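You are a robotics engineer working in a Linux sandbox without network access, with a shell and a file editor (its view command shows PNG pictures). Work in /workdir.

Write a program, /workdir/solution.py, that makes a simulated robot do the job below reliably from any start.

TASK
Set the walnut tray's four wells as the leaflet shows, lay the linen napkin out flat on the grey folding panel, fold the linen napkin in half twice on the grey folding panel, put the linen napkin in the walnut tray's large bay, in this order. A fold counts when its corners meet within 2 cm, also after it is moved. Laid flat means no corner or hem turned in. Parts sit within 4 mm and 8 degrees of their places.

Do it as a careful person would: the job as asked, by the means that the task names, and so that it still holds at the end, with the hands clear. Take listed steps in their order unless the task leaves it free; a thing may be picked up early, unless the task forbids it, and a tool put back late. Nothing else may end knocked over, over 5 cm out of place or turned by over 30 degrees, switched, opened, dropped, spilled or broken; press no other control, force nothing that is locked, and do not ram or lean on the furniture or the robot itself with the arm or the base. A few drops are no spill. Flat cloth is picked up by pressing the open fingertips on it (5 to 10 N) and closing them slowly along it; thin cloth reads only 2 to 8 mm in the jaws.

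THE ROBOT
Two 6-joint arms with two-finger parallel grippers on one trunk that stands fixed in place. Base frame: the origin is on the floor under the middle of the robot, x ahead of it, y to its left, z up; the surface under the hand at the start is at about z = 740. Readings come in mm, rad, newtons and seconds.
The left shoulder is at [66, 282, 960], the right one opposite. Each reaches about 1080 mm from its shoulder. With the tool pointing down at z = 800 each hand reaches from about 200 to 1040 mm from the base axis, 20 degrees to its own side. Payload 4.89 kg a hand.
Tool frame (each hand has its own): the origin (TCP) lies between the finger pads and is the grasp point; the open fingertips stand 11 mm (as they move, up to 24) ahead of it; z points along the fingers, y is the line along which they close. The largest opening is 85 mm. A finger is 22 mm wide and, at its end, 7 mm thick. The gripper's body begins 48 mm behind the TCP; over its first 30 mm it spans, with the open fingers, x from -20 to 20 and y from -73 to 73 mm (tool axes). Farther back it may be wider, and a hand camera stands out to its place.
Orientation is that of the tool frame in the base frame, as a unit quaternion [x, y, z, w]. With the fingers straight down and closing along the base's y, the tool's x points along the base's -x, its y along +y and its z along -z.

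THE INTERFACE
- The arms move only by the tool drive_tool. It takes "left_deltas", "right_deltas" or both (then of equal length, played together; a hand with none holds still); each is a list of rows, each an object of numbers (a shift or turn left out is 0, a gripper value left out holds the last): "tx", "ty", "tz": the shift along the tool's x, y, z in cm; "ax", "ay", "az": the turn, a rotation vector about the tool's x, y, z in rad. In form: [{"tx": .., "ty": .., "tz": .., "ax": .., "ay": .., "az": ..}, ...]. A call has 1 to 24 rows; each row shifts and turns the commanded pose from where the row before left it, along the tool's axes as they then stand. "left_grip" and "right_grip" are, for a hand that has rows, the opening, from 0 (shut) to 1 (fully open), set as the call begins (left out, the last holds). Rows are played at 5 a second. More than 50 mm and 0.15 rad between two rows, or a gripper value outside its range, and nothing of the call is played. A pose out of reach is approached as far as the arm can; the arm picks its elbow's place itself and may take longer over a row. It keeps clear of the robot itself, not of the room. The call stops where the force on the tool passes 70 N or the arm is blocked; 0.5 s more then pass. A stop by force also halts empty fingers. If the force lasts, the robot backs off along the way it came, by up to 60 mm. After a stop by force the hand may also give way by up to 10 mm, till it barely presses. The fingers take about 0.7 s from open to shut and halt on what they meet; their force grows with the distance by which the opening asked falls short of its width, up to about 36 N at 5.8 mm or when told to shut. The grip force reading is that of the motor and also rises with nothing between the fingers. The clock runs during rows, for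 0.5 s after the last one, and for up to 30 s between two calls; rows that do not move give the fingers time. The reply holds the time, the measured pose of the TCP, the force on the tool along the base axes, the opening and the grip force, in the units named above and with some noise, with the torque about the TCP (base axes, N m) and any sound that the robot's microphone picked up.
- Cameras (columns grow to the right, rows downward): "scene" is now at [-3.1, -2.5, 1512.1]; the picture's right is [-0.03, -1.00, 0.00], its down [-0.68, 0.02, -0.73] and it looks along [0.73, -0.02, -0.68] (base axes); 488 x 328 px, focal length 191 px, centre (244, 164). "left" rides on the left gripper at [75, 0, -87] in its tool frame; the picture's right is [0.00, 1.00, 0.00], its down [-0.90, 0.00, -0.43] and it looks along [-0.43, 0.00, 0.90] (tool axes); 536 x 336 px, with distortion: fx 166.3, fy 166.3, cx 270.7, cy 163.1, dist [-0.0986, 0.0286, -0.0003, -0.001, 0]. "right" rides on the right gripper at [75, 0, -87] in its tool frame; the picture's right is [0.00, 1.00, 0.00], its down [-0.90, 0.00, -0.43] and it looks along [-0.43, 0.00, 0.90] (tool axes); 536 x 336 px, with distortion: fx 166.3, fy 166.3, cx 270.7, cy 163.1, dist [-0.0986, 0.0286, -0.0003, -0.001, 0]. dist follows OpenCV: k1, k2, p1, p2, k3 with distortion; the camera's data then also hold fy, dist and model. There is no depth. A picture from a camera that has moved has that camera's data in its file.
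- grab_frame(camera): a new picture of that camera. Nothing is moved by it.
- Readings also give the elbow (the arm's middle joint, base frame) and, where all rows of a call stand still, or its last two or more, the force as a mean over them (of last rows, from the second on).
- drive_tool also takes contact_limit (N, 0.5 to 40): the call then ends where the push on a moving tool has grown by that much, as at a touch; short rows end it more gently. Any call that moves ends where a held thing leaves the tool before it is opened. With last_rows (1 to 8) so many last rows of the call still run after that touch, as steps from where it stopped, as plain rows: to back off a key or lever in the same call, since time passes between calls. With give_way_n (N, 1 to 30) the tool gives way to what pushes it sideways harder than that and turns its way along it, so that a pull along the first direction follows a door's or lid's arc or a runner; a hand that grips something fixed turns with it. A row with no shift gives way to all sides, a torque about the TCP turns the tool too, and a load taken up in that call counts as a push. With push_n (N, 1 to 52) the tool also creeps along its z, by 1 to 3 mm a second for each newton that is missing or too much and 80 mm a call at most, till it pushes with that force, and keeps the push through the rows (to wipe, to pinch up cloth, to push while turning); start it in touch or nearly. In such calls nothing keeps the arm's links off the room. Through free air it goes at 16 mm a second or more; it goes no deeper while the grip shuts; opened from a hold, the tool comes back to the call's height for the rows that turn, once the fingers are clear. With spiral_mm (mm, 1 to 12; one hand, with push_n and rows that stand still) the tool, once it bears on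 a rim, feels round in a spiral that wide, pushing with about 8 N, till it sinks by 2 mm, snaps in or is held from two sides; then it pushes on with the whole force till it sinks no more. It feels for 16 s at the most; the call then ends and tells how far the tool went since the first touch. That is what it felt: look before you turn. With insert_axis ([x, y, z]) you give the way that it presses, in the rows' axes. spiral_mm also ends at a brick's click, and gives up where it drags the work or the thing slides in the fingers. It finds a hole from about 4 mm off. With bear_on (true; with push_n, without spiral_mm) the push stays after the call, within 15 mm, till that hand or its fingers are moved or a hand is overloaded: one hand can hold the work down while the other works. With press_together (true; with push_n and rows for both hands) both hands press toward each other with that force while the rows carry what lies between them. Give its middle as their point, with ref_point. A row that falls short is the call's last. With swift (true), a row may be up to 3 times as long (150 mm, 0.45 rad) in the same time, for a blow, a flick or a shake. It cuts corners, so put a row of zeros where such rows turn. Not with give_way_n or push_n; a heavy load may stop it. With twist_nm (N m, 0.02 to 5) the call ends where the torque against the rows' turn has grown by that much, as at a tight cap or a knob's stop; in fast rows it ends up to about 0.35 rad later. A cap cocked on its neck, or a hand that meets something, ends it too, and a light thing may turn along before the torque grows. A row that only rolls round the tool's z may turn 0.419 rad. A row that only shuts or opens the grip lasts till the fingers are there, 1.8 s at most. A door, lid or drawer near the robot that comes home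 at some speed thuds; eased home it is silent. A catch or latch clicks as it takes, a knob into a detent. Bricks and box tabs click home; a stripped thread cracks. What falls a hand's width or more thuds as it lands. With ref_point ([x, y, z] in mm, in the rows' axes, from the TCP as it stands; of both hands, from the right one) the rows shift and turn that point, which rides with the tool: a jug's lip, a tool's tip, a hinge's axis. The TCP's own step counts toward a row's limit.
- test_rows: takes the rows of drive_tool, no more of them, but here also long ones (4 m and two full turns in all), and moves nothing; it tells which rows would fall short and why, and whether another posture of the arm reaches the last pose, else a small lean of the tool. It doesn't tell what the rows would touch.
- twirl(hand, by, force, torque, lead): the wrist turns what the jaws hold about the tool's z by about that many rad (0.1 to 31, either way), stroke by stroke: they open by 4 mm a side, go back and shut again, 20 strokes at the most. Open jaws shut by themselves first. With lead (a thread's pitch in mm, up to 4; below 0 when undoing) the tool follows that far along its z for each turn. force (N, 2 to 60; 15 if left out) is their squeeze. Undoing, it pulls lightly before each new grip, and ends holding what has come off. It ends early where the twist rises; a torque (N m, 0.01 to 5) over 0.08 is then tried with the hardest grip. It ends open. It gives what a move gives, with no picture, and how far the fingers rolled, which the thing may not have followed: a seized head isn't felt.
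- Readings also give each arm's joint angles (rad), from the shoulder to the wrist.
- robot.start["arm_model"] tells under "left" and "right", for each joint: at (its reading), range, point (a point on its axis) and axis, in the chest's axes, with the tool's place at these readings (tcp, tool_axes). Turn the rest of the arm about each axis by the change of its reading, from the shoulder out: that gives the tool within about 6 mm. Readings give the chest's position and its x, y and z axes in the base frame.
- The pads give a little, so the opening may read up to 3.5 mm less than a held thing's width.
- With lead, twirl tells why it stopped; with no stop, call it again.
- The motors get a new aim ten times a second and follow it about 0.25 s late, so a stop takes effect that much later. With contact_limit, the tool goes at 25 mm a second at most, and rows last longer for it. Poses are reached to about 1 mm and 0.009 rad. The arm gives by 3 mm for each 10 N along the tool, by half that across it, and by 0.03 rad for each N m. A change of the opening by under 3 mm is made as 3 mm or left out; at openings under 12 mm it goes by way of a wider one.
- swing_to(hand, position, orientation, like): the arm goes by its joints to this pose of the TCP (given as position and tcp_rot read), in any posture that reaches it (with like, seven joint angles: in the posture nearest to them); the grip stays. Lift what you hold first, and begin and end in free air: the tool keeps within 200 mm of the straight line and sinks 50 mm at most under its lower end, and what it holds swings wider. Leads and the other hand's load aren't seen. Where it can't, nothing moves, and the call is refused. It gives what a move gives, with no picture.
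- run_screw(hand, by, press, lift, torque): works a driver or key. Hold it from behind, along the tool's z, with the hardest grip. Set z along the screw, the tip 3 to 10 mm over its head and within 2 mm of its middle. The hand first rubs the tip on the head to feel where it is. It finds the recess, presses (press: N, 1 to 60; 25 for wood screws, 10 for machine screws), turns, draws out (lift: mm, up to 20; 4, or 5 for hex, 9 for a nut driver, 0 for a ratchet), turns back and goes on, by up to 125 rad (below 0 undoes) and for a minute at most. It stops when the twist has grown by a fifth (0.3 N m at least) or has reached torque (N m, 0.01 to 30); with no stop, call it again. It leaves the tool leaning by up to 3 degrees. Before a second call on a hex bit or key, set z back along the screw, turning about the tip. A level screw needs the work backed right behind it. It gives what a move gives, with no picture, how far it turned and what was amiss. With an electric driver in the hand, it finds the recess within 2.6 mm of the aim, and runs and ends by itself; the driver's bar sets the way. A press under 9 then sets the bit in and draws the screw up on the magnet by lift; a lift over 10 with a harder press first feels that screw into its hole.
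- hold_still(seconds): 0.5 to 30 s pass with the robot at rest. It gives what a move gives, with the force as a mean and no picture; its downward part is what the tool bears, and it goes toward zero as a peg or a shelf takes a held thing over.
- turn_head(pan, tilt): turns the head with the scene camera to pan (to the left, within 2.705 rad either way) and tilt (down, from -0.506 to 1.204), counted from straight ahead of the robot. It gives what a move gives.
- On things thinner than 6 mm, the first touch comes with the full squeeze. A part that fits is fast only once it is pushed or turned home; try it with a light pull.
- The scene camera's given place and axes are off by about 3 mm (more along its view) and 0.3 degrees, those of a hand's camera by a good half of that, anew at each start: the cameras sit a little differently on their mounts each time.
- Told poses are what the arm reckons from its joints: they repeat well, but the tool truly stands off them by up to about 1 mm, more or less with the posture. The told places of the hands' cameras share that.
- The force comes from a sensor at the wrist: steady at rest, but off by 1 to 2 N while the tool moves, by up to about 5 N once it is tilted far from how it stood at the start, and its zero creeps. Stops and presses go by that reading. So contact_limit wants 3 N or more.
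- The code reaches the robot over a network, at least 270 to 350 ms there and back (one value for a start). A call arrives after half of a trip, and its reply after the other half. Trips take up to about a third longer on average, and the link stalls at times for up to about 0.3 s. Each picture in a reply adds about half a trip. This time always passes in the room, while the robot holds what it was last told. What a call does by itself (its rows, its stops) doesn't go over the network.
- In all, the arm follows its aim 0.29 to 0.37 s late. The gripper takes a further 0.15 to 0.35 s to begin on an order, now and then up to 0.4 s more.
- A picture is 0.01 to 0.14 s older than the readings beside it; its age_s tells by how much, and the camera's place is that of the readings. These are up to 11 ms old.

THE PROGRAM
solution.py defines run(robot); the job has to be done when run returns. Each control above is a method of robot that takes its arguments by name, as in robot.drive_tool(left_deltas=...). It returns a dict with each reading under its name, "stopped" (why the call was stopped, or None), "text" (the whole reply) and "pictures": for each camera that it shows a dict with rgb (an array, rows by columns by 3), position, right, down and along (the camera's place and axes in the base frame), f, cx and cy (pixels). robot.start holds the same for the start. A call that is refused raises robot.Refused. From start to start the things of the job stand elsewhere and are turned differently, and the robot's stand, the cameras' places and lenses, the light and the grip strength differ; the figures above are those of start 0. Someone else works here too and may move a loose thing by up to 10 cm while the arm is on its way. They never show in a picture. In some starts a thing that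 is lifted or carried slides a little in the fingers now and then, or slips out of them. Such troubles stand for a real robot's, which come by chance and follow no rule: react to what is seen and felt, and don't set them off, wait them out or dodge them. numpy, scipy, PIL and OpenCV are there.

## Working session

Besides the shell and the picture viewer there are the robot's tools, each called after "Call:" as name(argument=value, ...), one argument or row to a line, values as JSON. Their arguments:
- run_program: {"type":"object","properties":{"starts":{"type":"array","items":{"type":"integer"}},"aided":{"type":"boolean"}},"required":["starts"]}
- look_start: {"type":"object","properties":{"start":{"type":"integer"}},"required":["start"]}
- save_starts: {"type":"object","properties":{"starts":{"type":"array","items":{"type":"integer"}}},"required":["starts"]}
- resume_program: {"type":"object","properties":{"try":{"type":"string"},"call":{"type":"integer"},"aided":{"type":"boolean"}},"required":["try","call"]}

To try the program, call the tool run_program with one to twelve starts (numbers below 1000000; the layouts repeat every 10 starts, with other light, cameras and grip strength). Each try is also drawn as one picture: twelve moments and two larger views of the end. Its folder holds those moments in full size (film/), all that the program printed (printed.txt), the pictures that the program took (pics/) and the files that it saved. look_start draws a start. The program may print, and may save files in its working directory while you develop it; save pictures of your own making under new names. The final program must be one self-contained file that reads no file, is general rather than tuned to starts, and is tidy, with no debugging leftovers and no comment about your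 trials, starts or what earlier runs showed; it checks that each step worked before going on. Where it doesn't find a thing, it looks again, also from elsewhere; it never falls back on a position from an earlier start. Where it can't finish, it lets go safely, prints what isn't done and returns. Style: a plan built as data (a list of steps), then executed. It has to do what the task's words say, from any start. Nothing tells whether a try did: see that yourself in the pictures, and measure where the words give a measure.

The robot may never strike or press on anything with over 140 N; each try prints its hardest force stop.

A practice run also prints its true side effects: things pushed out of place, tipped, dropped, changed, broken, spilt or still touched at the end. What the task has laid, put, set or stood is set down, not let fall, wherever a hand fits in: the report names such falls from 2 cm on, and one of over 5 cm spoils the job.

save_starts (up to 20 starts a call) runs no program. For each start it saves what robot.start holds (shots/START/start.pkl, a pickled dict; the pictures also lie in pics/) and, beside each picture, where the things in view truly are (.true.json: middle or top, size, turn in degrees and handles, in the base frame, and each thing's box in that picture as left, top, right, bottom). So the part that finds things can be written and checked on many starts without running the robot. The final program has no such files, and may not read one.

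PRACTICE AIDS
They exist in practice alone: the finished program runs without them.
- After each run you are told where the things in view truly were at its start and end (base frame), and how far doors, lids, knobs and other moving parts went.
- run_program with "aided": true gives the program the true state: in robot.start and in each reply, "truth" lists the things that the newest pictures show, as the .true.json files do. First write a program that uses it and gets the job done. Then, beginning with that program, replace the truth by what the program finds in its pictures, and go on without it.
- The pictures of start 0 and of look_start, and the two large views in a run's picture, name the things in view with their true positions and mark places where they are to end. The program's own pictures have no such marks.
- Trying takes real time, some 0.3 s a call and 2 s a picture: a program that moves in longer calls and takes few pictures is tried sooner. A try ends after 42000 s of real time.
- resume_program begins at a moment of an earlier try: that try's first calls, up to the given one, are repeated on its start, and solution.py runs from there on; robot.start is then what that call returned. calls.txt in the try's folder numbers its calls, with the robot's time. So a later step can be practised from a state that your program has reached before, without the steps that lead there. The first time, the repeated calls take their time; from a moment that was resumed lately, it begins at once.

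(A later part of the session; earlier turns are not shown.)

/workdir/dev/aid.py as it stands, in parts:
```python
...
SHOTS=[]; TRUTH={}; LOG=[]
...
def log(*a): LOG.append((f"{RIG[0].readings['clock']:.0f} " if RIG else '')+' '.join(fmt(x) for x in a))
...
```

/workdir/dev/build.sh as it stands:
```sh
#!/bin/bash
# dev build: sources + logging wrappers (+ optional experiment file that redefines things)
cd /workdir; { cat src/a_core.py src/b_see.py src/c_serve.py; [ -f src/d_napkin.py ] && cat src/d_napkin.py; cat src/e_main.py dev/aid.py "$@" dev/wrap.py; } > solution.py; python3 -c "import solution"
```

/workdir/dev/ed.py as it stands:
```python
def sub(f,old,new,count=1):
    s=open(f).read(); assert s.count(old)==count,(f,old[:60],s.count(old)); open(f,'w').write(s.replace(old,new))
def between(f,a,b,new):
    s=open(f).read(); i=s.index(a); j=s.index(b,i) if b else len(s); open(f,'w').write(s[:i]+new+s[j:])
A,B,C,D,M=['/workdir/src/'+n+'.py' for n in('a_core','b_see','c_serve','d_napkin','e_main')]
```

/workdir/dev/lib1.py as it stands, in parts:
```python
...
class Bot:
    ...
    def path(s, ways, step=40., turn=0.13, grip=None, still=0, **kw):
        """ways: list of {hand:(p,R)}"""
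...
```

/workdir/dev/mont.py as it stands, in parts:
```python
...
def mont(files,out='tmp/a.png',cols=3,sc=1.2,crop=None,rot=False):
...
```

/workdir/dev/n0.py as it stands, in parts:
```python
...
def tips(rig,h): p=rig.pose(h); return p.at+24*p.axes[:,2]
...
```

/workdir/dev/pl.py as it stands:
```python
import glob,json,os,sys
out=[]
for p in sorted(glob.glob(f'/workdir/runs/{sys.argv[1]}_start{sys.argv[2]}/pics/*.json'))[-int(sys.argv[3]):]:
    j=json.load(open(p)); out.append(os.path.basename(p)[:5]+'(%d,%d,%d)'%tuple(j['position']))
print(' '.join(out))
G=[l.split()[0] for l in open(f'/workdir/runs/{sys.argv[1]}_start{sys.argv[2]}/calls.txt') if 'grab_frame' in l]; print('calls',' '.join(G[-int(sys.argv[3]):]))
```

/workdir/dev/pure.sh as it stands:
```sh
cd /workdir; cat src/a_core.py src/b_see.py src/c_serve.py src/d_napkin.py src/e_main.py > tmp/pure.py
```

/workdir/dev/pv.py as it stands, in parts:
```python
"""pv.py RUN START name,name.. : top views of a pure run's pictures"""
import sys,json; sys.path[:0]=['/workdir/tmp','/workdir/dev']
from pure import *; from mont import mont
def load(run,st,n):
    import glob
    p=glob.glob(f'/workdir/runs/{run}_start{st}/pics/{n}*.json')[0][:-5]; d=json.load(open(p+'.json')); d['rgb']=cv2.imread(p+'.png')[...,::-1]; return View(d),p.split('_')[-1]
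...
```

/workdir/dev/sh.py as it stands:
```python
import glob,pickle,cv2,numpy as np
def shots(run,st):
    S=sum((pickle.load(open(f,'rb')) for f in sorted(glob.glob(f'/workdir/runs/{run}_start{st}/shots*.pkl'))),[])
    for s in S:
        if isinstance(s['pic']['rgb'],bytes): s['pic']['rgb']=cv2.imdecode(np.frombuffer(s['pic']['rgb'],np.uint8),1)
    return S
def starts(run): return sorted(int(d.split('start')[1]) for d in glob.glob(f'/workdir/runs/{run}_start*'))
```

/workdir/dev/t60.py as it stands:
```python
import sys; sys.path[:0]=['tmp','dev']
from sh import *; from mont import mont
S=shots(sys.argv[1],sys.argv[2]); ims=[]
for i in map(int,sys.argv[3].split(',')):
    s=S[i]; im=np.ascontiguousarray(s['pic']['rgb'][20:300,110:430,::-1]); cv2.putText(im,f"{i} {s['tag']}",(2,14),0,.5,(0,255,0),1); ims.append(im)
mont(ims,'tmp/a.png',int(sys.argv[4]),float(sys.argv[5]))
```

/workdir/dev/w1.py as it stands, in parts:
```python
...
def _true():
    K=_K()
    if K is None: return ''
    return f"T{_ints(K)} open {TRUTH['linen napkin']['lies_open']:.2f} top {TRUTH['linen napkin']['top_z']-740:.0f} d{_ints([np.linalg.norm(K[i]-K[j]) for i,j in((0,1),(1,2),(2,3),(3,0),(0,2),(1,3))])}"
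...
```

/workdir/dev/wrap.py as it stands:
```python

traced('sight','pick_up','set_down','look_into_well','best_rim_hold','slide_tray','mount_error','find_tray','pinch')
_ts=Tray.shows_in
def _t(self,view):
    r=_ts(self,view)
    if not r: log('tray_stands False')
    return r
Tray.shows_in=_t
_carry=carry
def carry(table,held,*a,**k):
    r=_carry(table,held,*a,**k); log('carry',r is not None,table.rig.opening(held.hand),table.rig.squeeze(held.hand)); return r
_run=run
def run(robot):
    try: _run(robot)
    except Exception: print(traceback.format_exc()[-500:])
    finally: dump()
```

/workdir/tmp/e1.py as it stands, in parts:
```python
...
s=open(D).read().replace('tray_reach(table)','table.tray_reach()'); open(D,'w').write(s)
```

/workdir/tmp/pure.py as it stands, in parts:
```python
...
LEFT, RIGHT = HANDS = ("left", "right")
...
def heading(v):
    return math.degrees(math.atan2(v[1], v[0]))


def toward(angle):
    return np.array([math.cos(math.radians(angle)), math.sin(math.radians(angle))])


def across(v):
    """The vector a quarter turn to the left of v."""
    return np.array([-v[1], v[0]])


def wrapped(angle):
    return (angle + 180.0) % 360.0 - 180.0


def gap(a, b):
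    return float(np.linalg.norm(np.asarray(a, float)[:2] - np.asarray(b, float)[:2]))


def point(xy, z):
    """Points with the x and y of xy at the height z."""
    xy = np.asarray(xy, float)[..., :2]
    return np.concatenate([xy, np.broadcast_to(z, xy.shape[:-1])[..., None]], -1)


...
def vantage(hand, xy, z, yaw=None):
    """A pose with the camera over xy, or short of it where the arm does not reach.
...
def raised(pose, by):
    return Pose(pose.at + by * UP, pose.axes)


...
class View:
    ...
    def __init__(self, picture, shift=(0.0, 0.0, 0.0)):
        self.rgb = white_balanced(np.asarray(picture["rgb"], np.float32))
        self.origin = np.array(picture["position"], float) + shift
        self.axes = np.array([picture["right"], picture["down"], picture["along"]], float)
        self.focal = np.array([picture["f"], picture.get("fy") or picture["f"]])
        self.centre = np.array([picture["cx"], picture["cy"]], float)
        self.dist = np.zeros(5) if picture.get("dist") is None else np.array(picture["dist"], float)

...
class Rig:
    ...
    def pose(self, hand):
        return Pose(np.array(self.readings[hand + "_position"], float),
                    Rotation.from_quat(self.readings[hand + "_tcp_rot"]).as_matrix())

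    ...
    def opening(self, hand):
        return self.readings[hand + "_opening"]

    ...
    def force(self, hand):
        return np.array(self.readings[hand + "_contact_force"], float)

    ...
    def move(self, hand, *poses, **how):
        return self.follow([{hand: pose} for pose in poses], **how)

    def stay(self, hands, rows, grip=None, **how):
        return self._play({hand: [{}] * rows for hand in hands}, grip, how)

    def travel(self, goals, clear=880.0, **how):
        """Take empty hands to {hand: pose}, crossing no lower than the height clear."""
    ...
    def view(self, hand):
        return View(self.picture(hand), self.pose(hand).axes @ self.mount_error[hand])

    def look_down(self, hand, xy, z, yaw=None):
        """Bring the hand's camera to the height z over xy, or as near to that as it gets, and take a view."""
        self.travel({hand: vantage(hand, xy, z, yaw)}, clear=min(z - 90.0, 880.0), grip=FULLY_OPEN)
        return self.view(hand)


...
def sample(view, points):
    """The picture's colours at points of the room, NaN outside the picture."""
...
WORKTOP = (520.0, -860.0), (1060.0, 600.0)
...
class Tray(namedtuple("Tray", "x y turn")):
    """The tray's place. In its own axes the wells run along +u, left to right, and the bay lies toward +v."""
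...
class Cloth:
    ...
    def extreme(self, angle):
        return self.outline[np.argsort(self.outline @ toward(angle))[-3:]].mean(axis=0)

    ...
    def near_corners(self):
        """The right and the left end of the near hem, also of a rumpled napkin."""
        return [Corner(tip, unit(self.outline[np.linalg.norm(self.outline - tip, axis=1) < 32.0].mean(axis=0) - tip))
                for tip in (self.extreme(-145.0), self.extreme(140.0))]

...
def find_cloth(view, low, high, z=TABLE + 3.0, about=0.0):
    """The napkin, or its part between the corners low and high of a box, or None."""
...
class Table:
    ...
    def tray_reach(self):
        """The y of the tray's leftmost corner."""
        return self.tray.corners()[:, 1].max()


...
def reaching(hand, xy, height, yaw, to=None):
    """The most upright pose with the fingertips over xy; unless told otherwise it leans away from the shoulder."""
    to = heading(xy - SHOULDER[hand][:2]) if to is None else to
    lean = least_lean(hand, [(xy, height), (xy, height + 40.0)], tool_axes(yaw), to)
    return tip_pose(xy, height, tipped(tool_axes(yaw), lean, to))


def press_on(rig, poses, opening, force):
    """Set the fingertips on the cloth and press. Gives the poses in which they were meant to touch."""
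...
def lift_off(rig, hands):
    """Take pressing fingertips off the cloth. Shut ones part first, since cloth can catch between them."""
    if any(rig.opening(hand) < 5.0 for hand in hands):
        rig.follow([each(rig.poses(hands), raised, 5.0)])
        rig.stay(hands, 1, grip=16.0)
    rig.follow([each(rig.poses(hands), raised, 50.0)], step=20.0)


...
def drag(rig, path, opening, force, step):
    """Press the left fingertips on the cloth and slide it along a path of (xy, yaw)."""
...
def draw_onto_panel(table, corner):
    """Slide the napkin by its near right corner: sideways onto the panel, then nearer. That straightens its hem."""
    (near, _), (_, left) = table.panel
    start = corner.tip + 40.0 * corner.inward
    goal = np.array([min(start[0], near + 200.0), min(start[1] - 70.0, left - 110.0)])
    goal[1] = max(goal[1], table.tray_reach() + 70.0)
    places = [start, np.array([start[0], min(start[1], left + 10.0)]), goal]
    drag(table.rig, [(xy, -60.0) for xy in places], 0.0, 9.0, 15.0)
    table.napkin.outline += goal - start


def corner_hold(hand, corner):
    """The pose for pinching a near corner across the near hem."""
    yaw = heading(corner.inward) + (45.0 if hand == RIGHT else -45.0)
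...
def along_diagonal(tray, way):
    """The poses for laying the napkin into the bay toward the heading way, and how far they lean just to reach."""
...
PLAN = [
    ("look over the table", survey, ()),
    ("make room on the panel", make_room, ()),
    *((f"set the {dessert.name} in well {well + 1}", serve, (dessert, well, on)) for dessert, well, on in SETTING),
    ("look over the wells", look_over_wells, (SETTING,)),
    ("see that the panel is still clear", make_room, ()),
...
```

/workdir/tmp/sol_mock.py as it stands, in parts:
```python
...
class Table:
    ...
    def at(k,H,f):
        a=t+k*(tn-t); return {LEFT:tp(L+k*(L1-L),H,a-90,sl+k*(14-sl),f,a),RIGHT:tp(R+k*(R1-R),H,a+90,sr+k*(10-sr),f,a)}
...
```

```bash
cd /workdir && python3 dev/pl.py 050 753 20 | cut -c1-200; N=$(python3 dev/pl.py 050 753 20 | head -1 | tr ' ' '\n' | grep -E ',(10[34].|11[01].)\)' | cut -c1-3 | head -9 | paste -sd,); python3 dev/pv.py 050 753 $N,437,491,525 4 0.85
```

```text
308_l(771,83,1038) 318_l(765,36,1039) 329_l(738,8,1039) 348_r(700,-54,1110) 357_r(701,-54,1110) 370_r(701,-53,1109) 383_r(700,-54,1109) 386_l(610,-57,1039) 397_l(611,-28,1039) 407_l(608,-93,1040) 418_
calls 265 275 285 302 311 323 335 338 348 358 368 386 389 399 409 419 437 446 458 470
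308 [(array([777.,  17.]), 34), (array([820., 244.]), -49)] 231
318 [(array([778., -57.]), 45), (array([791., 184.]), -49)] 242
329 [(array([ 781., -131.]), 47), (array([749., 106.]), -41)] 239
348 sides [253. 298. 287. 293.] blunt [ 3. 46.  4.  9.] skew 34
357 sides [253. 298. 298. 293.] blunt [ 4. 30.  7.  8.] skew 38
370 sides [249. 298. 295. 295.] blunt [ 2. 33.  5.  7.] skew 10
383 sides [256. 292. 295. 292.] blunt [ 3. 34.  6.  8.] skew 11
386 [(array([ 651., -187.]), 0), (array([648.,  99.]), -46)] 286
397 [(array([ 627., -147.]), 55), (array([648., 100.]), -48)] 249
437 sides [254. 172. 286. 304.] blunt [ 9. 12.  4. 43.] skew -39
491 sides [268. 298. 281. 302.] blunt [ 4. 13. 17.  9.] skew 15
525 sides [290. 292. 288. 297.] blunt [ 1. 22.  3.  5.] skew 4
```

View /workdir/tmp/a.png

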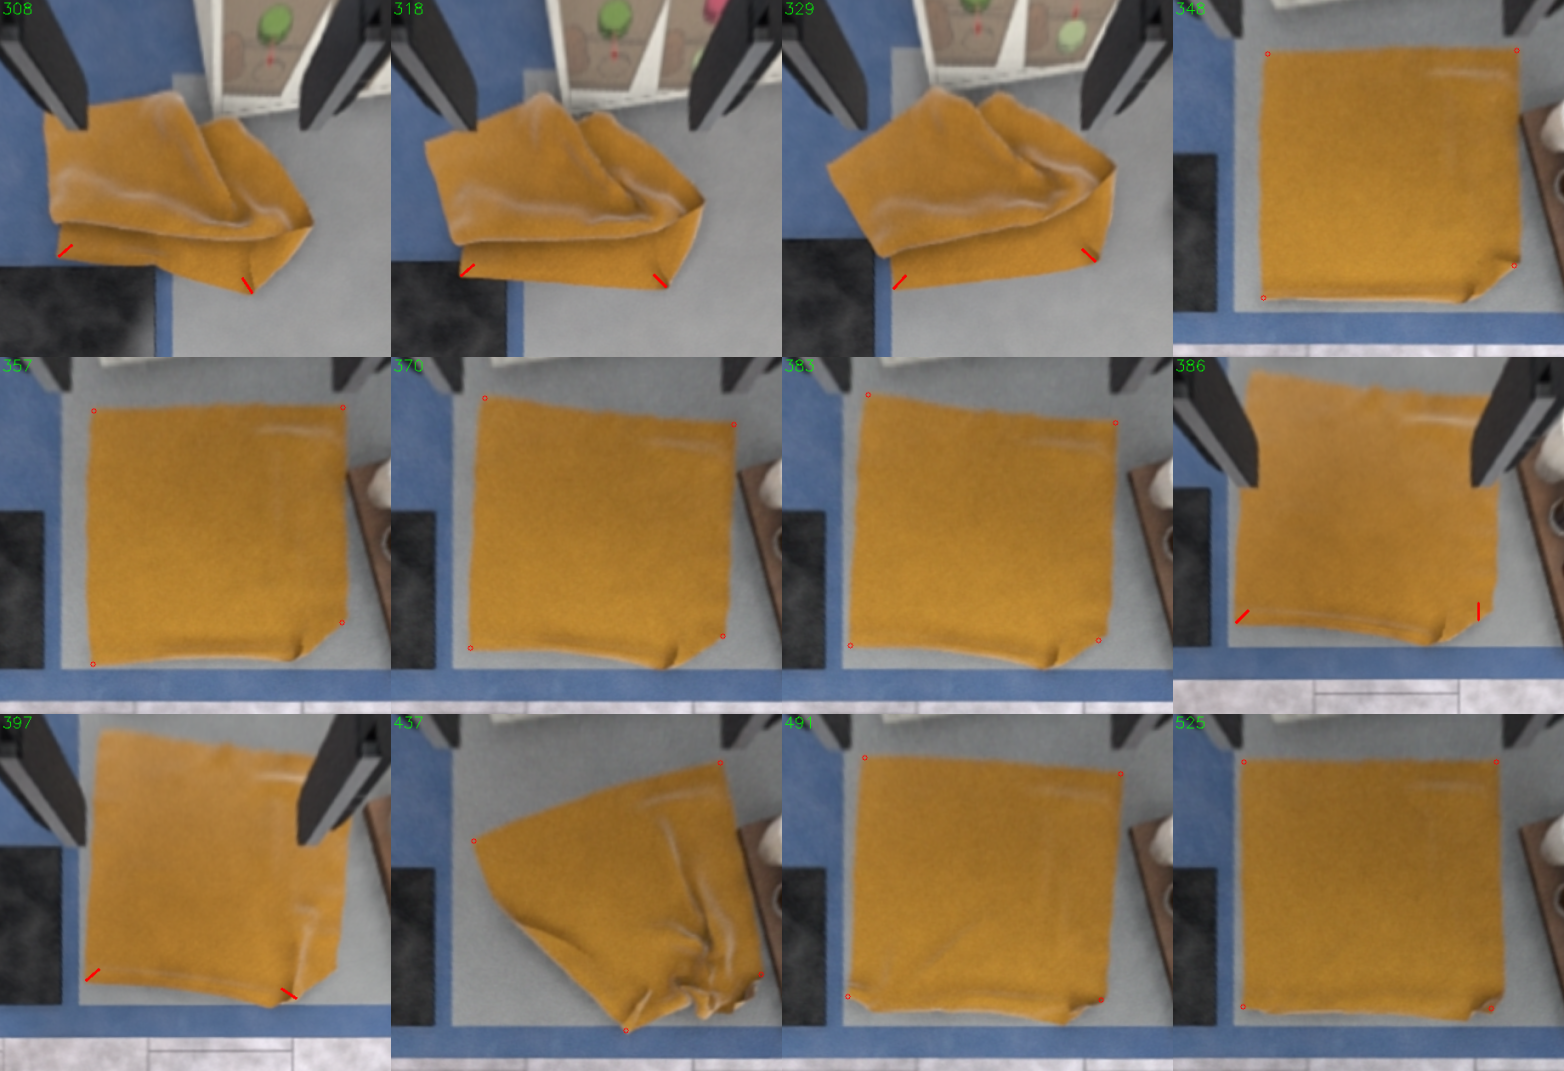

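```bash
cd /workdir && python3 dev/pl.py 050 753 22 | tail -1; cat > dev/w4.py <<'EOF'

def snap(rig,tag):
    rig.view(LEFT); SHOTS[-1]['tag']=tag; rig.view(RIGHT); SHOTS[-1]['tag']=tag; log(tag,rig.pose(LEFT).at,rig.opening(LEFT),rig.force(LEFT),_true())
def exp(table):
    rig=table.rig; v=rig.view(LEFT); y=v.origin[1]
    corner=find_cloth(v,(WORKTOP[0][0],y-320),(1160,y+320)).near_corners()[0]; log(corner.tip,corner.inward,_true())
    start=corner.tip+40*corner.inward; places=[start,np.array([start[0],120.]),np.array([820.,0.])]
    rig.travel({RIGHT:vantage(RIGHT,np.array([790.,-170.]),950.)})
    poses=[reaching(LEFT,xy,0.,-60.) for xy in places]
    press_on(rig,{LEFT:poses[0]},0.,9.); snap(rig,'pressed')
    sunk=rig.pose(LEFT).at[2]-poses[0].at[2]
    rig.move(LEFT,*(raised(p,sunk) for p in poses[1:]),step=15.,push_n=9.,settle=2); snap(rig,'dragged')
    rig.move(LEFT,raised(rig.pose(LEFT),5.)); snap(rig,'up5')
    rig.stay([LEFT],1,grip=16.); snap(rig,'parted')
    lift_off(rig,[LEFT]); snap(rig,'lifted')
    rig.look_down(LEFT,np.array([770.,130.]),1040.); snap(rig,'away')
PLAN[:]=[('exp',exp,())]
EOF
bash dev/build.sh dev/w1.py dev/w4.py; sed -n 253,266p runs/050_start753/calls.txt
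```

```text
calls 251 255 265 275 285 302 311 323 335 338 348 358 368 386 389 399 409 419 437 446 458 470
253 448.7 s drive_tool
254 452.2 s drive_tool
255 452.5 s grab_frame
256 456.4 s drive_tool
257 458.8 s drive_tool
258 460.9 s drive_tool
259 465.1 s drive_tool
260 466.3 s drive_tool
261 468.1 s drive_tool
262 469.7 s drive_tool
263 471.1 s drive_tool
264 473.7 s drive_tool
265 474.0 s grab_frame
266 477.0 s drive_tool
```

Call:
resume_program(
  try="050_start753",
  call=255,
  aided=true,
)

```text
start 753: the program ran to its end; ended at 488 s after 25 calls; force stops 0; side effects: none; picture: runs/051_start753/film.png
truly, at the start (base frame, mm): walnut tray middle [772.0, -373.0, 748.0], turned -165.0 degrees; espresso tumbler middle [630.0, 159.0, 773.0], turned -65.0 degrees; mousse glass middle [868.0, 385.0, 766.0], turned -80.0 degrees; fluted cake middle [795.0, 299.0, 765.0], turned -19.0 degrees; pistachio macaron middle [800.0, 197.0, 756.0], turned 2.0 degrees; raspberry macaron middle [770.0, 423.0, 751.0], turned -126.0 degrees; linen napkin middle [999.0, 253.0, 750.0], its own corners [[973.0, 112.0, 741.0], [855.0, 163.0, 742.0], [1002.0, 404.0, 778.0], [1095.0, 357.0, 741.0]], 44% lying open; grey folding panel top [830.0, -100.0, 740.0], turned 0.0 degrees; walnut tray's large bay top [782.0, -410.0, 747.0], turned -165.0 degrees; slate platter middle [715.0, 230.0, 742.0], turned -90.0 degrees
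truly, at the end (base frame, mm): walnut tray middle [772.0, -411.0, 748.0], turned -165.0 degrees; espresso tumbler middle [831.0, -273.0, 775.0], turned -64.0 degrees; mousse glass middle [770.0, -289.0, 773.0], turned -79.0 degrees; fluted cake middle [710.0, -305.0, 767.0], turned -18.0 degrees; pistachio macaron middle [651.0, -321.0, 758.0], turned 3.0 degrees; raspberry macaron middle [652.0, -321.0, 781.0], turned -125.0 degrees; linen napkin middle [911.0, 136.0, 746.0], its own corners [[974.0, 51.0, 743.0], [792.0, -30.0, 757.0], [829.0, 274.0, 741.0], [996.0, 302.0, 741.0]], 60% lying open; grey folding panel top [830.0, -100.0, 740.0], turned 0.0 degrees; walnut tray's large bay top [782.0, -448.0, 747.0], turned -165.0 degrees; slate platter middle [715.0, 230.0, 742.0], turned -90.0 degrees
All steps are done.
```

```bash
cd /workdir && grep -v pic# runs/051_start753/log.txt | cut -c1-220; sed -i 's/\[20:300,110:430,::-1\]/[60:320,(130 if s["cam"]=="left" else 250):(416 if s["cam"]=="left" else 536),::-1]/' dev/t60.py; python3 dev/t60.py 051 753 3,5,7,9,4,6,8,10 4 1.35
```

```text
452 (858.0 164.7) (0.9 0.3) T[[973,112,741],[855,163,742],[1002,404,778],[1095,357,741]] open 0.44 top 42 d[129,285,111,274,296,309]
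466 pressed (896.7 176.9 765.2) 0.0 (0.2 0.3 9.2) T[[973,112,741],[855,163,742],[1002,404,778],[1095,357,741]] open 0.44 top 42 d[129,285,111,274,296,309]
471 dragged (819.9 0.9 765.3) 0.0 (1.5 1.6 8.5) T[[977,53,743],[787,-7,761],[829,274,741],[996,303,741]] open 0.57 top 34 d[200,285,169,251,266,374]
473 up5 (818.4 1.1 765.6) 0.0 (0.7 0.2 0.5) T[[976,53,743],[786,-7,762],[829,274,741],[996,303,741]] open 0.57 top 34 d[200,285,169,251,265,375]
476 parted (819.3 0.7 765.7) 16.0 (0.9 0.0 1.6) T[[974,51,743],[787,-29,758],[829,274,741],[996,302,741]] open 0.59 top 34 d[204,306,169,252,266,392]
478 lifted (818.5 1.1 815.2) 16.0 (0.4 -0.3 -0.6) T[[974,51,743],[792,-30,757],[829,274,741],[996,302,741]] open 0.60 top 34 d[200,307,169,252,266,390]
483 away (845.2 129.0 953.4) 84.8 (0.3 -0.5 -0.8) T[[974,51,743],[792,-30,757],[829,274,741],[996,302,741]] open 0.60 top 34 d[200,307,169,252,266,390]
```

View /workdir/tmp/a.png

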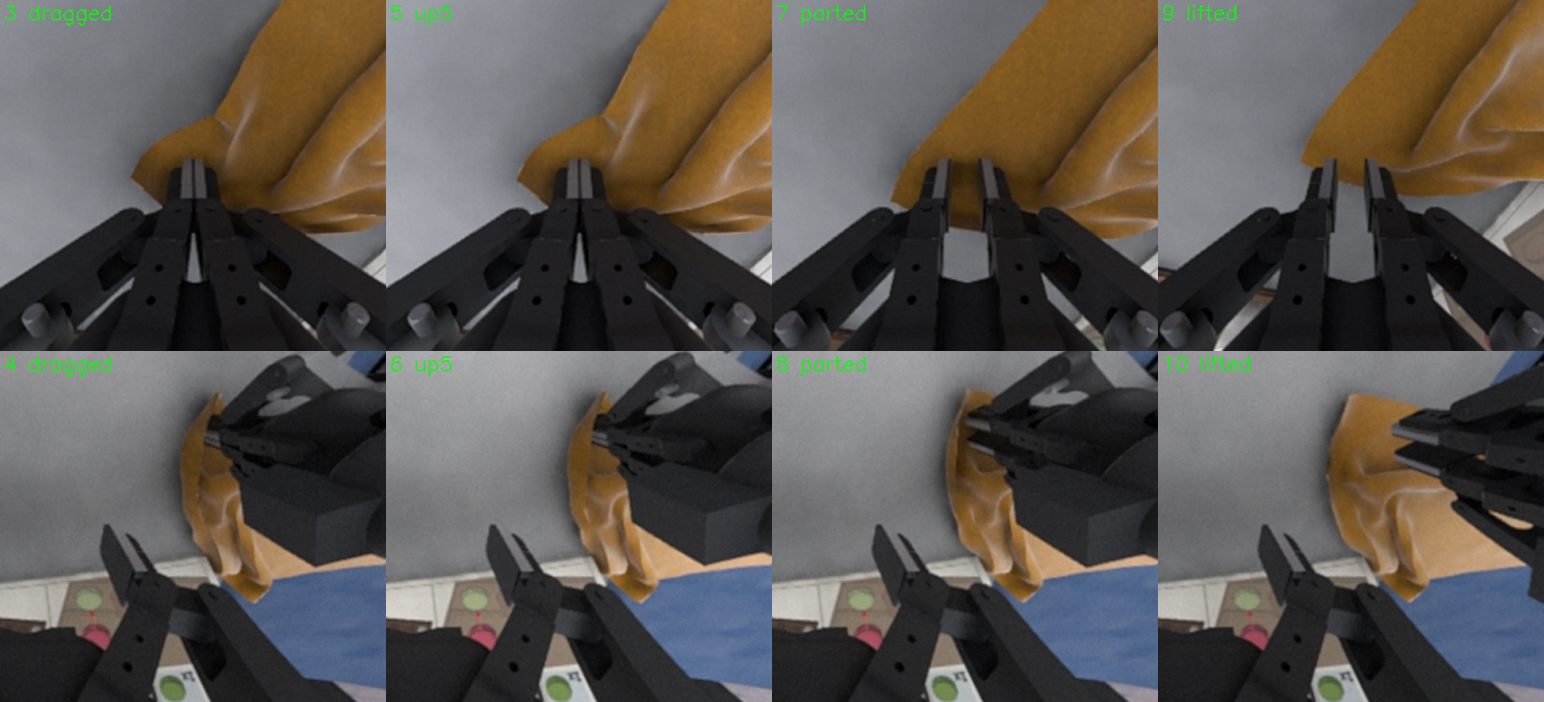

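```bash
cd /workdir && cat > dev/w4.py <<'EOF'

def snap(rig,tag):
    rig.view(LEFT); SHOTS[-1]['tag']=tag; rig.view(RIGHT); SHOTS[-1]['tag']=tag; log(tag,_true())
def exp(table):
    rig=table.rig; v=rig.view(LEFT); y=v.origin[1]
    corner=find_cloth(v,(WORKTOP[0][0],y-320),(1160,y+320)).near_corners()[0]
    start=corner.tip+INSET*corner.inward; places=[start,np.array([start[0],120.]),np.array([820.,0.])]
    rig.travel({RIGHT:vantage(RIGHT,np.array([790.,-170.]),950.)})
    turn=TURN*(45-heading(corner.inward)); s=np.cumsum([0,gap(*places[:2]),gap(*places[1:])]); s/=s[-1]
    poses=[reaching(LEFT,xy,0.,-60.-turn+turn*k) for xy,k in zip(places,s)]
    press_on(rig,{LEFT:poses[0]},0.,9.)
    sunk=rig.pose(LEFT).at[2]-poses[0].at[2]
    rig.move(LEFT,*(raised(p,sunk) for p in poses[1:]),step=15.,push_n=9.,settle=2); snap(rig,'dragged')
    lift_off(rig,[LEFT]); snap(rig,'lifted')
    rig.look_down(LEFT,np.array([770.,130.]),1040.)
PLAN[:]=[('exp',exp,())]
EOF
echo "INSET,TURN=40.,1." > tmp/v.py; bash dev/build.sh dev/w1.py dev/w4.py tmp/v.py
```

```text
(no output)
```

Call:
resume_program(
  try="050_start753",
  call=255,
  aided=true,
)

```text
start 753: the program ran to its end; ended at 485 s after 17 calls; force stops 0; side effects: none; picture: runs/052_start753/film.png
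truly, at the start (base frame, mm): walnut tray middle [772.0, -373.0, 748.0], turned -165.0 degrees; espresso tumbler middle [630.0, 159.0, 773.0], turned -65.0 degrees; mousse glass middle [868.0, 385.0, 766.0], turned -80.0 degrees; fluted cake middle [795.0, 299.0, 765.0], turned -19.0 degrees; pistachio macaron middle [800.0, 197.0, 756.0], turned 2.0 degrees; raspberry macaron middle [770.0, 423.0, 751.0], turned -126.0 degrees; linen napkin middle [999.0, 253.0, 750.0], its own corners [[973.0, 112.0, 741.0], [855.0, 163.0, 742.0], [1002.0, 404.0, 778.0], [1095.0, 357.0, 741.0]], 44% lying open; grey folding panel top [830.0, -100.0, 740.0], turned 0.0 degrees; walnut tray's large bay top [782.0, -410.0, 747.0], turned -165.0 degrees; slate platter middle [715.0, 230.0, 742.0], turned -90.0 degrees
truly, at the end (base frame, mm): walnut tray middle [772.0, -411.0, 748.0], turned -165.0 degrees; espresso tumbler middle [831.0, -273.0, 775.0], turned -64.0 degrees; mousse glass middle [770.0, -289.0, 773.0], turned -79.0 degrees; fluted cake middle [710.0, -305.0, 767.0], turned -18.0 degrees; pistachio macaron middle [651.0, -321.0, 758.0], turned 3.0 degrees; raspberry macaron middle [652.0, -321.0, 781.0], turned -125.0 degrees; linen napkin middle [912.0, 142.0, 746.0], its own corners [[973.0, 51.0, 742.0], [797.0, -36.0, 741.0], [820.0, 275.0, 741.0], [984.0, 318.0, 741.0]], 63% lying open; grey folding panel top [830.0, -100.0, 740.0], turned 0.0 degrees; walnut tray's large bay top [782.0, -448.0, 747.0], turned -165.0 degrees; slate platter middle [715.0, 230.0, 742.0], turned -90.0 degrees
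All steps are done.
```

```bash
cd /workdir && echo "INSET,TURN=22.,1." > tmp/v.py; bash dev/build.sh dev/w1.py dev/w4.py tmp/v.py
```

```text
(no output)
```

Call:
resume_program(
  try="050_start753",
  call=255,
  aided=true,
)

```text
start 753: the program ran to its end; ended at 485 s after 17 calls; force stops 0; side effects: none; picture: runs/053_start753/film.png
truly, at the start (base frame, mm): walnut tray middle [772.0, -373.0, 748.0], turned -165.0 degrees; espresso tumbler middle [630.0, 159.0, 773.0], turned -65.0 degrees; mousse glass middle [868.0, 385.0, 766.0], turned -80.0 degrees; fluted cake middle [795.0, 299.0, 765.0], turned -19.0 degrees; pistachio macaron middle [800.0, 197.0, 756.0], turned 2.0 degrees; raspberry macaron middle [770.0, 423.0, 751.0], turned -126.0 degrees; linen napkin middle [999.0, 253.0, 750.0], its own corners [[973.0, 112.0, 741.0], [855.0, 163.0, 742.0], [1002.0, 404.0, 778.0], [1095.0, 357.0, 741.0]], 44% lying open; grey folding panel top [830.0, -100.0, 740.0], turned 0.0 degrees; walnut tray's large bay top [782.0, -410.0, 747.0], turned -165.0 degrees; slate platter middle [715.0, 230.0, 742.0], turned -90.0 degrees
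truly, at the end (base frame, mm): walnut tray middle [772.0, -411.0, 748.0], turned -165.0 degrees; espresso tumbler middle [831.0, -273.0, 775.0], turned -64.0 degrees; mousse glass middle [770.0, -289.0, 773.0], turned -79.0 degrees; fluted cake middle [710.0, -305.0, 767.0], turned -18.0 degrees; pistachio macaron middle [651.0, -321.0, 758.0], turned 3.0 degrees; raspberry macaron middle [652.0, -321.0, 781.0], turned -125.0 degrees; linen napkin middle [922.0, 154.0, 746.0], its own corners [[978.0, 56.0, 741.0], [803.0, -20.0, 742.0], [829.0, 292.0, 741.0], [1005.0, 326.0, 741.0]], 65% lying open; grey folding panel top [830.0, -100.0, 740.0], turned 0.0 degrees; walnut tray's large bay top [782.0, -448.0, 747.0], turned -165.0 degrees; slate platter middle [715.0, 230.0, 742.0], turned -90.0 degrees
All steps are done.
```

```bash
cd /workdir && cat runs/05[23]_start753/log.txt | grep -v pic# | cut -c1-220; cat > dev/t60.py <<'EOF'
import sys; sys.path[:0]=['tmp','dev']
from sh import *; from mont import mont
ims=[]
for rs in sys.argv[1].split(','):
  S=shots(*rs.split(':'))
  for i in map(int,sys.argv[2].split(',')):
    s=S[i]; a=130 if s['cam']=='left' else 250; im=np.ascontiguousarray(s['pic']['rgb'][60:320,a:a+286,::-1]); cv2.putText(im,f"{rs} {s['tag']}",(2,14),0,.5,(0,255,0),1); ims.append(im)
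mont(ims,'tmp/a.png',int(sys.argv[3]),float(sys.argv[4]))
EOF
python3 dev/t60.py 052:753,053:753 1,2,4,5 4 1.2
```

```text
470 dragged T[[977,55,742],[802,-28,761],[823,280,741],[988,321,741]] open 0.63 top 32 d[195,309,170,266,273,396]
476 lifted T[[973,51,742],[797,-36,741],[820,275,741],[984,318,741]] open 0.63 top 34 d[196,312,170,267,271,400]
470 dragged T[[979,56,741],[804,-17,743],[831,294,741],[1008,328,741]] open 0.65 top 32 d[190,312,180,274,280,401]
476 lifted T[[978,56,741],[803,-20,742],[829,292,741],[1005,326,741]] open 0.65 top 32 d[191,313,179,271,279,401]
```

View /workdir/tmp/a.png

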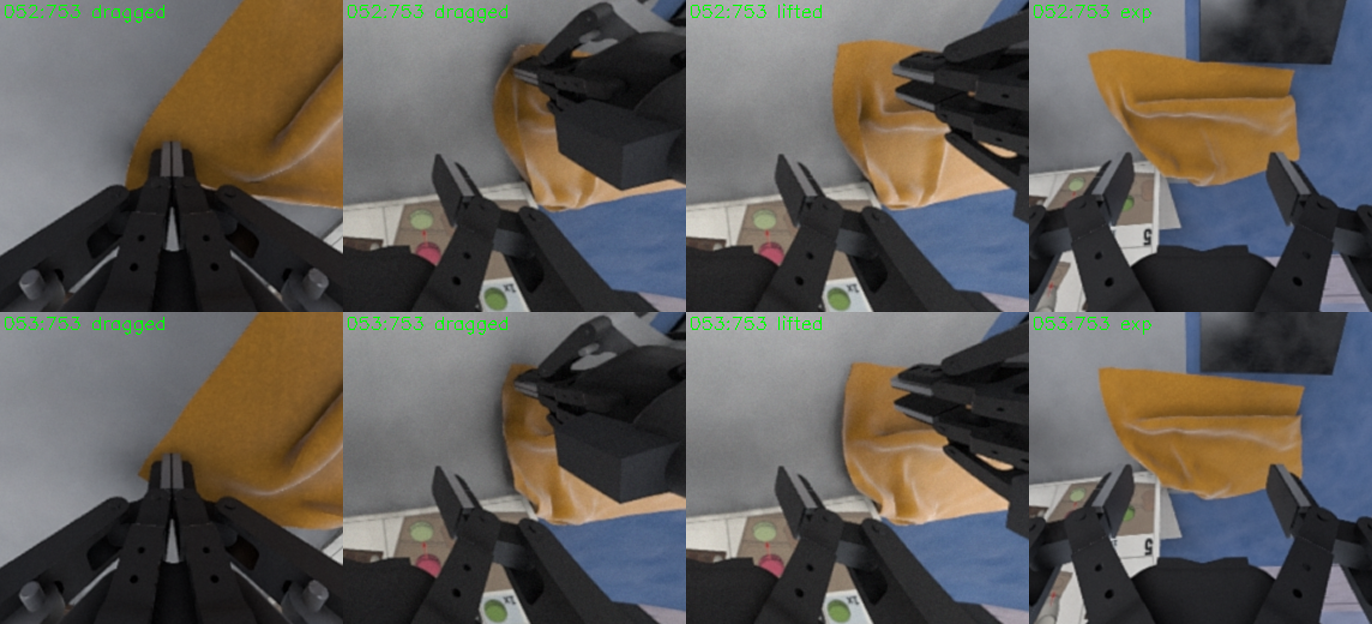

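```bash
cd /workdir; python3 - <<'EOF'
import sys; sys.path.insert(0,'dev')
from ed import *
sub(D,'''    """Slide the napkin by its near right corner: sideways onto the panel, then nearer. That straightens its hem."""
    (near, _), (_, left) = table.panel
    start = corner.tip + 40.0 * corner.inward
    goal = np.array([min(start[0], near + 200.0), min(start[1] - 70.0, left - 110.0)])
    goal[1] = max(goal[1], table.tray_reach() + 70.0)
    places = [start, np.array([start[0], min(start[1], left + 10.0)]), goal]
    drag(table.rig, [(xy, -60.0) for xy in places], 0.0, 9.0, 15.0)
''','''    """Slide the napkin by its near right corner: sideways onto the panel, then nearer. That straightens its hem.

    The fingers press close to the tip and turn with the cloth, so that the corner cannot rear up and fall over.
    """
    (near, _), (_, left) = table.panel
    start = corner.tip + 24.0 * corner.inward
    goal = np.array([min(start[0], near + 195.0), min(start[1] - 70.0, left - 120.0)])
    goal[1] = max(goal[1], table.tray_reach() + 60.0)
    places = [start, np.array([start[0], min(start[1], left + 5.0)]), goal]
    turn = np.clip(45.0 - heading(corner.inward), -35.0, 35.0) / max(gap(start, goal), 70.0)
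    drag(table.rig, [(xy, -60.0 - turn * gap(xy, goal)) for xy in places], 0.0, 9.0, 15.0)
''')
EOF
bash dev/pure.sh; cat > dev/t71.py <<'EOF'
import sys; sys.path[:0]=['/workdir/tmp','/workdir/dev']
from pure import *
TR=[(814,-429,92),(846,-545,-47),(864,-535,147),(772,-413,-165),(831,-428,103),(811,-616,164),(848,-476,-95),(811,-532,-40),(816,-458,109),(842,-484,113)]
for L,t in enumerate(TR):
    T=Tray(*t); row=[]
    for way in T.turn+np.arange(45.,360,90):
        try:
            P,l=along_diagonal(T,way); z=P[-1].axes[:,2]
            row.append((l+.05*abs(wrapped(way+160)),f"way {wrapped(way):.0f} lean {l} end(back {np.degrees(np.arcsin(-z[:2]@toward(way))):.0f} side {np.degrees(np.arcsin(z[:2]@across(toward(way)))):.0f})"))
        except Trouble: pass
    print(L,' | '.join(r[1] for r in sorted(row)))
EOF
python3 dev/t71.py; python3 - <<'EOF'
import sys,glob,json; sys.path[:0]=['/workdir/tmp','/workdir/dev']
from pv import *
ims=[]
for run,st in (('050',752),('049',732),('049',742),('050',751)):
    P=sorted(glob.glob(f'/workdir/runs/{run}_start{st}/pics/*right.json')); k=max(i for i,p in enumerate(P) if abs(json.load(open(p))['position'][2]-1040)<3)
    v,_=load(run,st,P[k].split('/')[-1][:3]); x,y=v.origin[:2]
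    X,Y=np.meshgrid(np.arange(x+170,x-130,-.8),np.arange(y+150,y-150,-.8),indexing='ij')
    im=np.ascontiguousarray(np.nan_to_num(sample(v,point(np.stack([X,Y],-1),753.))).clip(0,255).astype(np.uint8)[...,::-1]); cv2.putText(im,str(st),(2,16),0,.6,(0,255,0),1); ims.append(im)
mont(ims,'/workdir/tmp/a.png',4,1)
EOF
```

```text
0 way -133 lean 0 end(back 36 side -0) | way 137 lean 0 end(back 36 side -0) | way 47 lean 0 end(back 36 side -0) | way -43 lean 2 end(back 34 side 1)
1 way -92 lean 0 end(back 36 side -0) | way 178 lean 18 end(back 36 side -0) | way -2 lean 36 end(back 0 side -2)
2 way 102 lean 0 end(back 36 side -0) | way -78 lean 5 end(back 34 side 4) | way -168 lean 10 end(back 36 side 0) | way 12 lean 27 end(back 11 side -9)
3 way -120 lean 0 end(back 36 side -0) | way 150 lean 0 end(back 36 side -0) | way -30 lean 12 end(back 25 side 4)
4 way -122 lean 0 end(back 36 side 0) | way 148 lean 0 end(back 36 side 0) | way -32 lean 11 end(back 26 side 4)
5 way -151 lean 1 end(back 36 side 0) | way 119 lean 2 end(back 36 side -0) | way 29 lean 13 end(back 27 side -8) | way -61 lean 17 end(back 23 side 9)
6 way -140 lean 14 end(back 36 side 0) | way 130 lean 14 end(back 36 side 0) | way -50 lean 28 end(back 16 side 17) | way 40 lean 28 end(back 15 side -16)
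7 way -85 lean 0 end(back 36 side -0) | way -175 lean 10 end(back 36 side -0) | way 5 lean 28 end(back 8 side -4)
8 way -116 lean 0 end(back 36 side -0) | way 154 lean 0 end(back 36 side -0) | way -26 lean 11 end(back 26 side 3)
9 way -112 lean 0 end(back 36 side 0) | way 158 lean 1 end(back 36 side 0) | way -22 lean 19 end(back 18 side 4)
```

View /workdir/tmp/a.png

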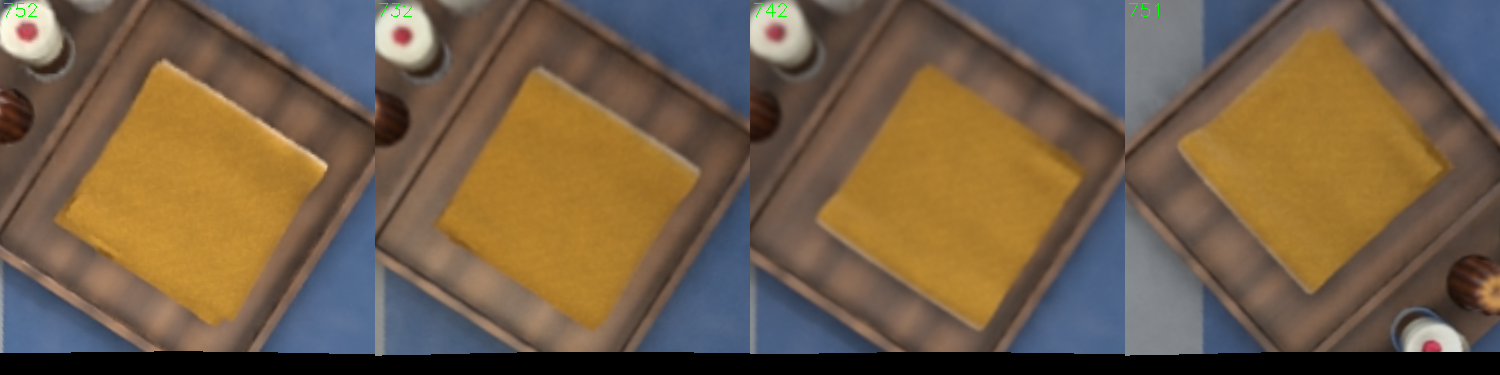

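```bash
cd /workdir && for f in runs/03[6-9]_start??2/log.txt; do echo $f; done; f=$(ls runs/039_start??2/log.txt | head -1); sed -n '/== lay the napkin/,$p' $f | grep -E '==|T\[|scoop' | sed 's/ open.*top/ top/; s/ d\[.*//' | cut -c1-110; python3 - <<'EOF'
import sys,glob,json; sys.path[:0]=['/workdir/tmp','/workdir/dev']
from pv import *
ims=[]
for run,st in (('050',752),('049',732)):
    P=sorted(glob.glob(f'/workdir/runs/{run}_start{st}/pics/*right.json')); Z=[json.load(open(p))['position'][2] for p in P]
    a=[i for i,z in enumerate(Z) if abs(z-1110)<3]; k=max(i for i,z in enumerate(Z) if abs(z-1040)<3)
    for i,which in ((a[0],3),(a[-2],3),(a[-1],0),(k-3,0),(k-2,None)):
        n=P[i].split('/')[-1][:3]; v,_=load(run,st,n); y=v.origin[1]; c=find_cloth(v,(520,y-260),(1060,y+260)); x,y=c.extreme(180.) if which is None else c.tips[which]
        X,Y=np.meshgrid(np.arange(x+60,x-60,-.4),np.arange(y+60,y-60,-.4),indexing='ij')
        im=np.ascontiguousarray(np.nan_to_num(sample(v,point(np.stack([X,Y],-1),743.))).clip(0,255).astype(np.uint8)[:300,:300,::-1]); cv2.putText(im,f'{st} {n}',(2,16),0,.6,(0,255,0),1); ims.append(im)
mont(ims,'/workdir/tmp/a.png',5,1)
EOF
```

```text
runs/036_start642/log.txt
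runs/037_start652/log.txt
runs/039_start662/log.txt
runs/039_start672/log.txt
381 == lay the napkin out flat on the panel
388       T[[986,64,741],[855,73,743],[875,351,741],[1062,333,741]] top 44
407       T[[949,-25,741],[802,-125,742],[812,187,741],[983,234,741]] top 30
451       T[[934,-313,747],[636,-304,741],[633,7,741],[934,-6,741]] top 14
470       T[[934,-313,747],[624,-304,741],[626,7,741],[934,-6,741]] top 7
492       T[[937,-312,747],[627,-310,741],[628,4,741],[943,-1,741]] top 7
492 == fold the napkin in half
531       T[[941,-157,748],[630,-158,745],[628,-155,745],[943,-150,741]] top 14
531 == fold the napkin in half again
557       T[[879,-160,748],[567,-159,744],[565,-156,743],[881,-153,741]] top 13
568 scoop -> True (2.1 2.1)
568       T[[879,-160,748],[567,-159,749],[566,-156,749],[881,-153,741]] top 11
575       T[[777,-160,748],[676,-159,837],[677,-156,840],[780,-154,741]] top 101
592       T[[777,-160,747],[773,-158,749],[774,-156,749],[780,-154,741]] top 16
592 == put the napkin in the large bay
621       T[[545,-115,738],[549,-114,741],[551,-115,742],[553,-121,725]] top 16
632 scoop -> True (85.0 2.8)
632       T[[546,-116,755],[550,-114,754],[552,-115,754],[565,-121,748]] top 16
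659       T[[861,-681,761],[857,-677,758],[856,-675,758],[864,-670,747]] top 24
659 == put the tray back
659 before slide (-0.6 84.8) (865.0 -529.0 147.0) (-1.4 1.0) (-1.3 -1.1) (-2.0 -1.0) (-1.7 -1.8) (-0.9 -1.2) T
684 after slide (-1.3 -1.3) (863.0 -447.0 146.0) (-0.2 -1.2) (-0.0 -2.2) (-0.8 -1.0) (0.1 -1.5) (0.3 -0.1) T[[
684 == look over the wells once more
```

View /workdir/tmp/a.png

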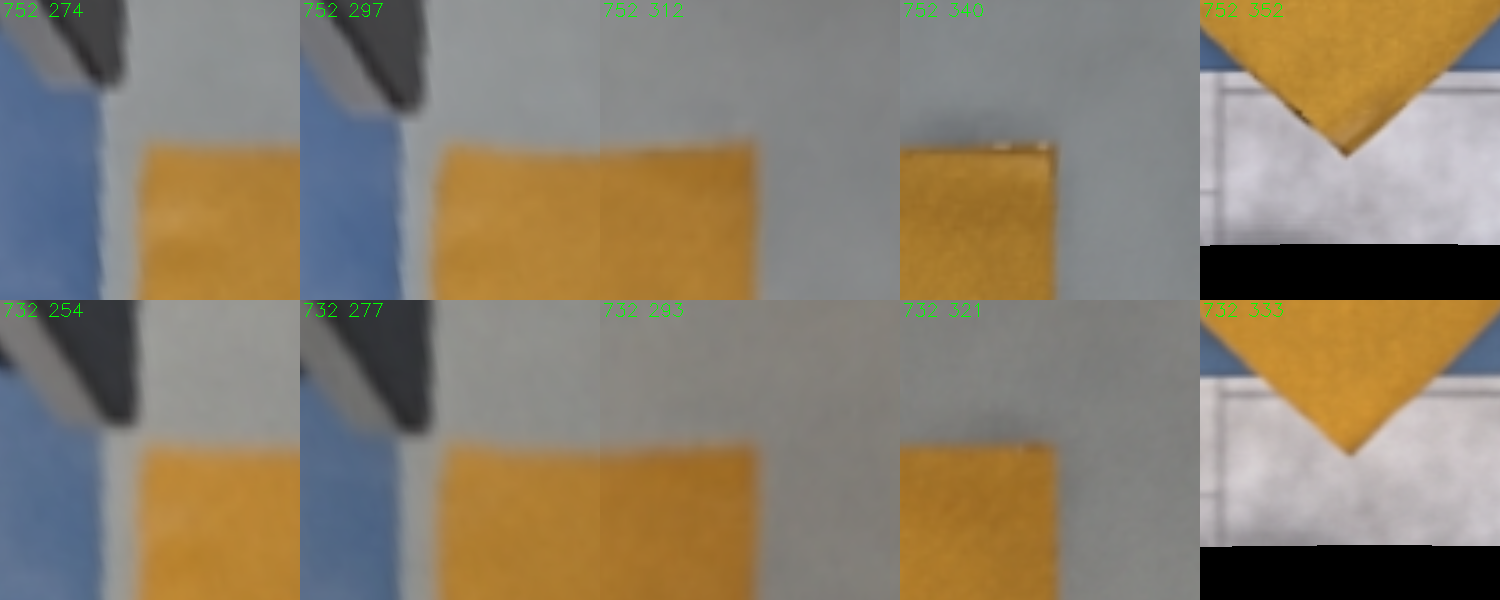

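```bash
cd /workdir && cat > dev/t72.py <<'EOF'
import glob,re,sys,json,numpy as np
for f in sorted(sum((glob.glob(f'/workdir/runs/{r}_start*/log.txt') for r in sys.argv[1:]),[]),key=lambda f:(f[-9],f)):
    t=open(f).read()
    if '== put the napkin' not in t: continue
    L=t.split('== put the napkin')[1].split('\n== ')[0].split('\n'); T=lambda l:np.array(json.loads(re.search(r'T(\[\[.*\]\]) open',l)[1]))
    s=[i for i,l in enumerate(L) if 'scoop -> True' in l]
    if not s: continue
    I=[i for i,l in enumerate(L) if re.search(r'^\d+ +T\[\[',l)]; b=T(L[max(i for i in I if i<s[0])]); A=[T(L[i]) for i in I if i>s[0]]; a,e=A[0],A[-1]
    g=lambda K:round(max(np.linalg.norm(p-q) for p in K for q in K))
    print(f[14:17],f[-11:-8],'z',b[:,2]-740,'x',b[:,0]-580,'dx',a[:,0]-b[:,0],'gap',g(a),g(e),L[s[0]].split()[-1])
EOF
python3 dev/t72.py 037 039
```

```text
037 650 z [-5  3  5 -9] x [-35 -28 -28 -29] dx [1 1 1 1] gap 7 11 3.3)
039 660 z [-3  3  4 -8] x [-35 -29 -28 -28] dx [2 2 1 1] gap 8 12 3.1)
037 651 z [ 7  6  6 -8] x [-32 -26 -26 -27] dx [1 1 1 0] gap 6 10 3.2)
039 661 z [  5   5   6 -10] x [-34 -28 -28 -28] dx [1 1 1 1] gap 7 10 3.2)
037 652 z [  1   5   8 -13] x [-33 -27 -26 -25] dx [ 2  1  0 11] gap 18 17 3.3)
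039 662 z [ -2   1   2 -15] x [-35 -31 -29 -27] dx [ 1  1  1 12] gap 21 18 2.8)
039 672 z [  3   6   6 -12] x [-32 -25 -25 -25] dx [ 2  1  1 11] gap 17 17 2.9)
039 673 z [ 2  3  4 -8] x [-35 -28 -28 -28] dx [2 2 1 1] gap 7 10 3.2)
037 654 z [-2  3  3 -7] x [-34 -29 -29 -26] dx [2 1 1 1] gap 8 8 2.9)
039 664 z [ 3  5  6 -6] x [-27 -30 -28 -24] dx [2 2 1 2] gap 7 7 3.2)
037 655 z [ 2  7  6 -5] x [-28 -26 -24 -23] dx [2 1 0 1] gap 6 7 3.2)
039 665 z [ 2  3  5 -8] x [-33 -30 -28 -24] dx [2 1 1 0] gap 8 7 3.2)
037 656 z [-1  4  7 -4] x [-31 -29 -26 -25] dx [2 1 1 2] gap 7 10 2.7)
039 666 z [-3  1  3 -6] x [-34 -32 -29 -28] dx [2 2 1 2] gap 7 9 3.2)
037 657 z [-16  -3  -1 -16] x [-36 -33 -33 -29] dx [16  1  2 13] gap 17 10 3.6)
039 667 z [-7  7  8 -6] x [-33 -23 -24 -26] dx [1 0 1 1] gap 10 14 3.2)
037 658 z [-1  6  8 -8] x [-32 -31 -28 -27] dx [2 1 1 0] gap 5 11 3.2)
039 668 z [-1  5  6 -8] x [-32 -27 -26 -27] dx [2 1 1 1] gap 6 10 3.2)
037 659 z [  1   4   4 -10] x [-35 -29 -29 -27] dx [2 1 1 1] gap 8 9 2.8)
039 669 z [  1   2   3 -11] x [-36 -31 -30 -29] dx [2 2 1 4] gap 10 10 3.2)
```

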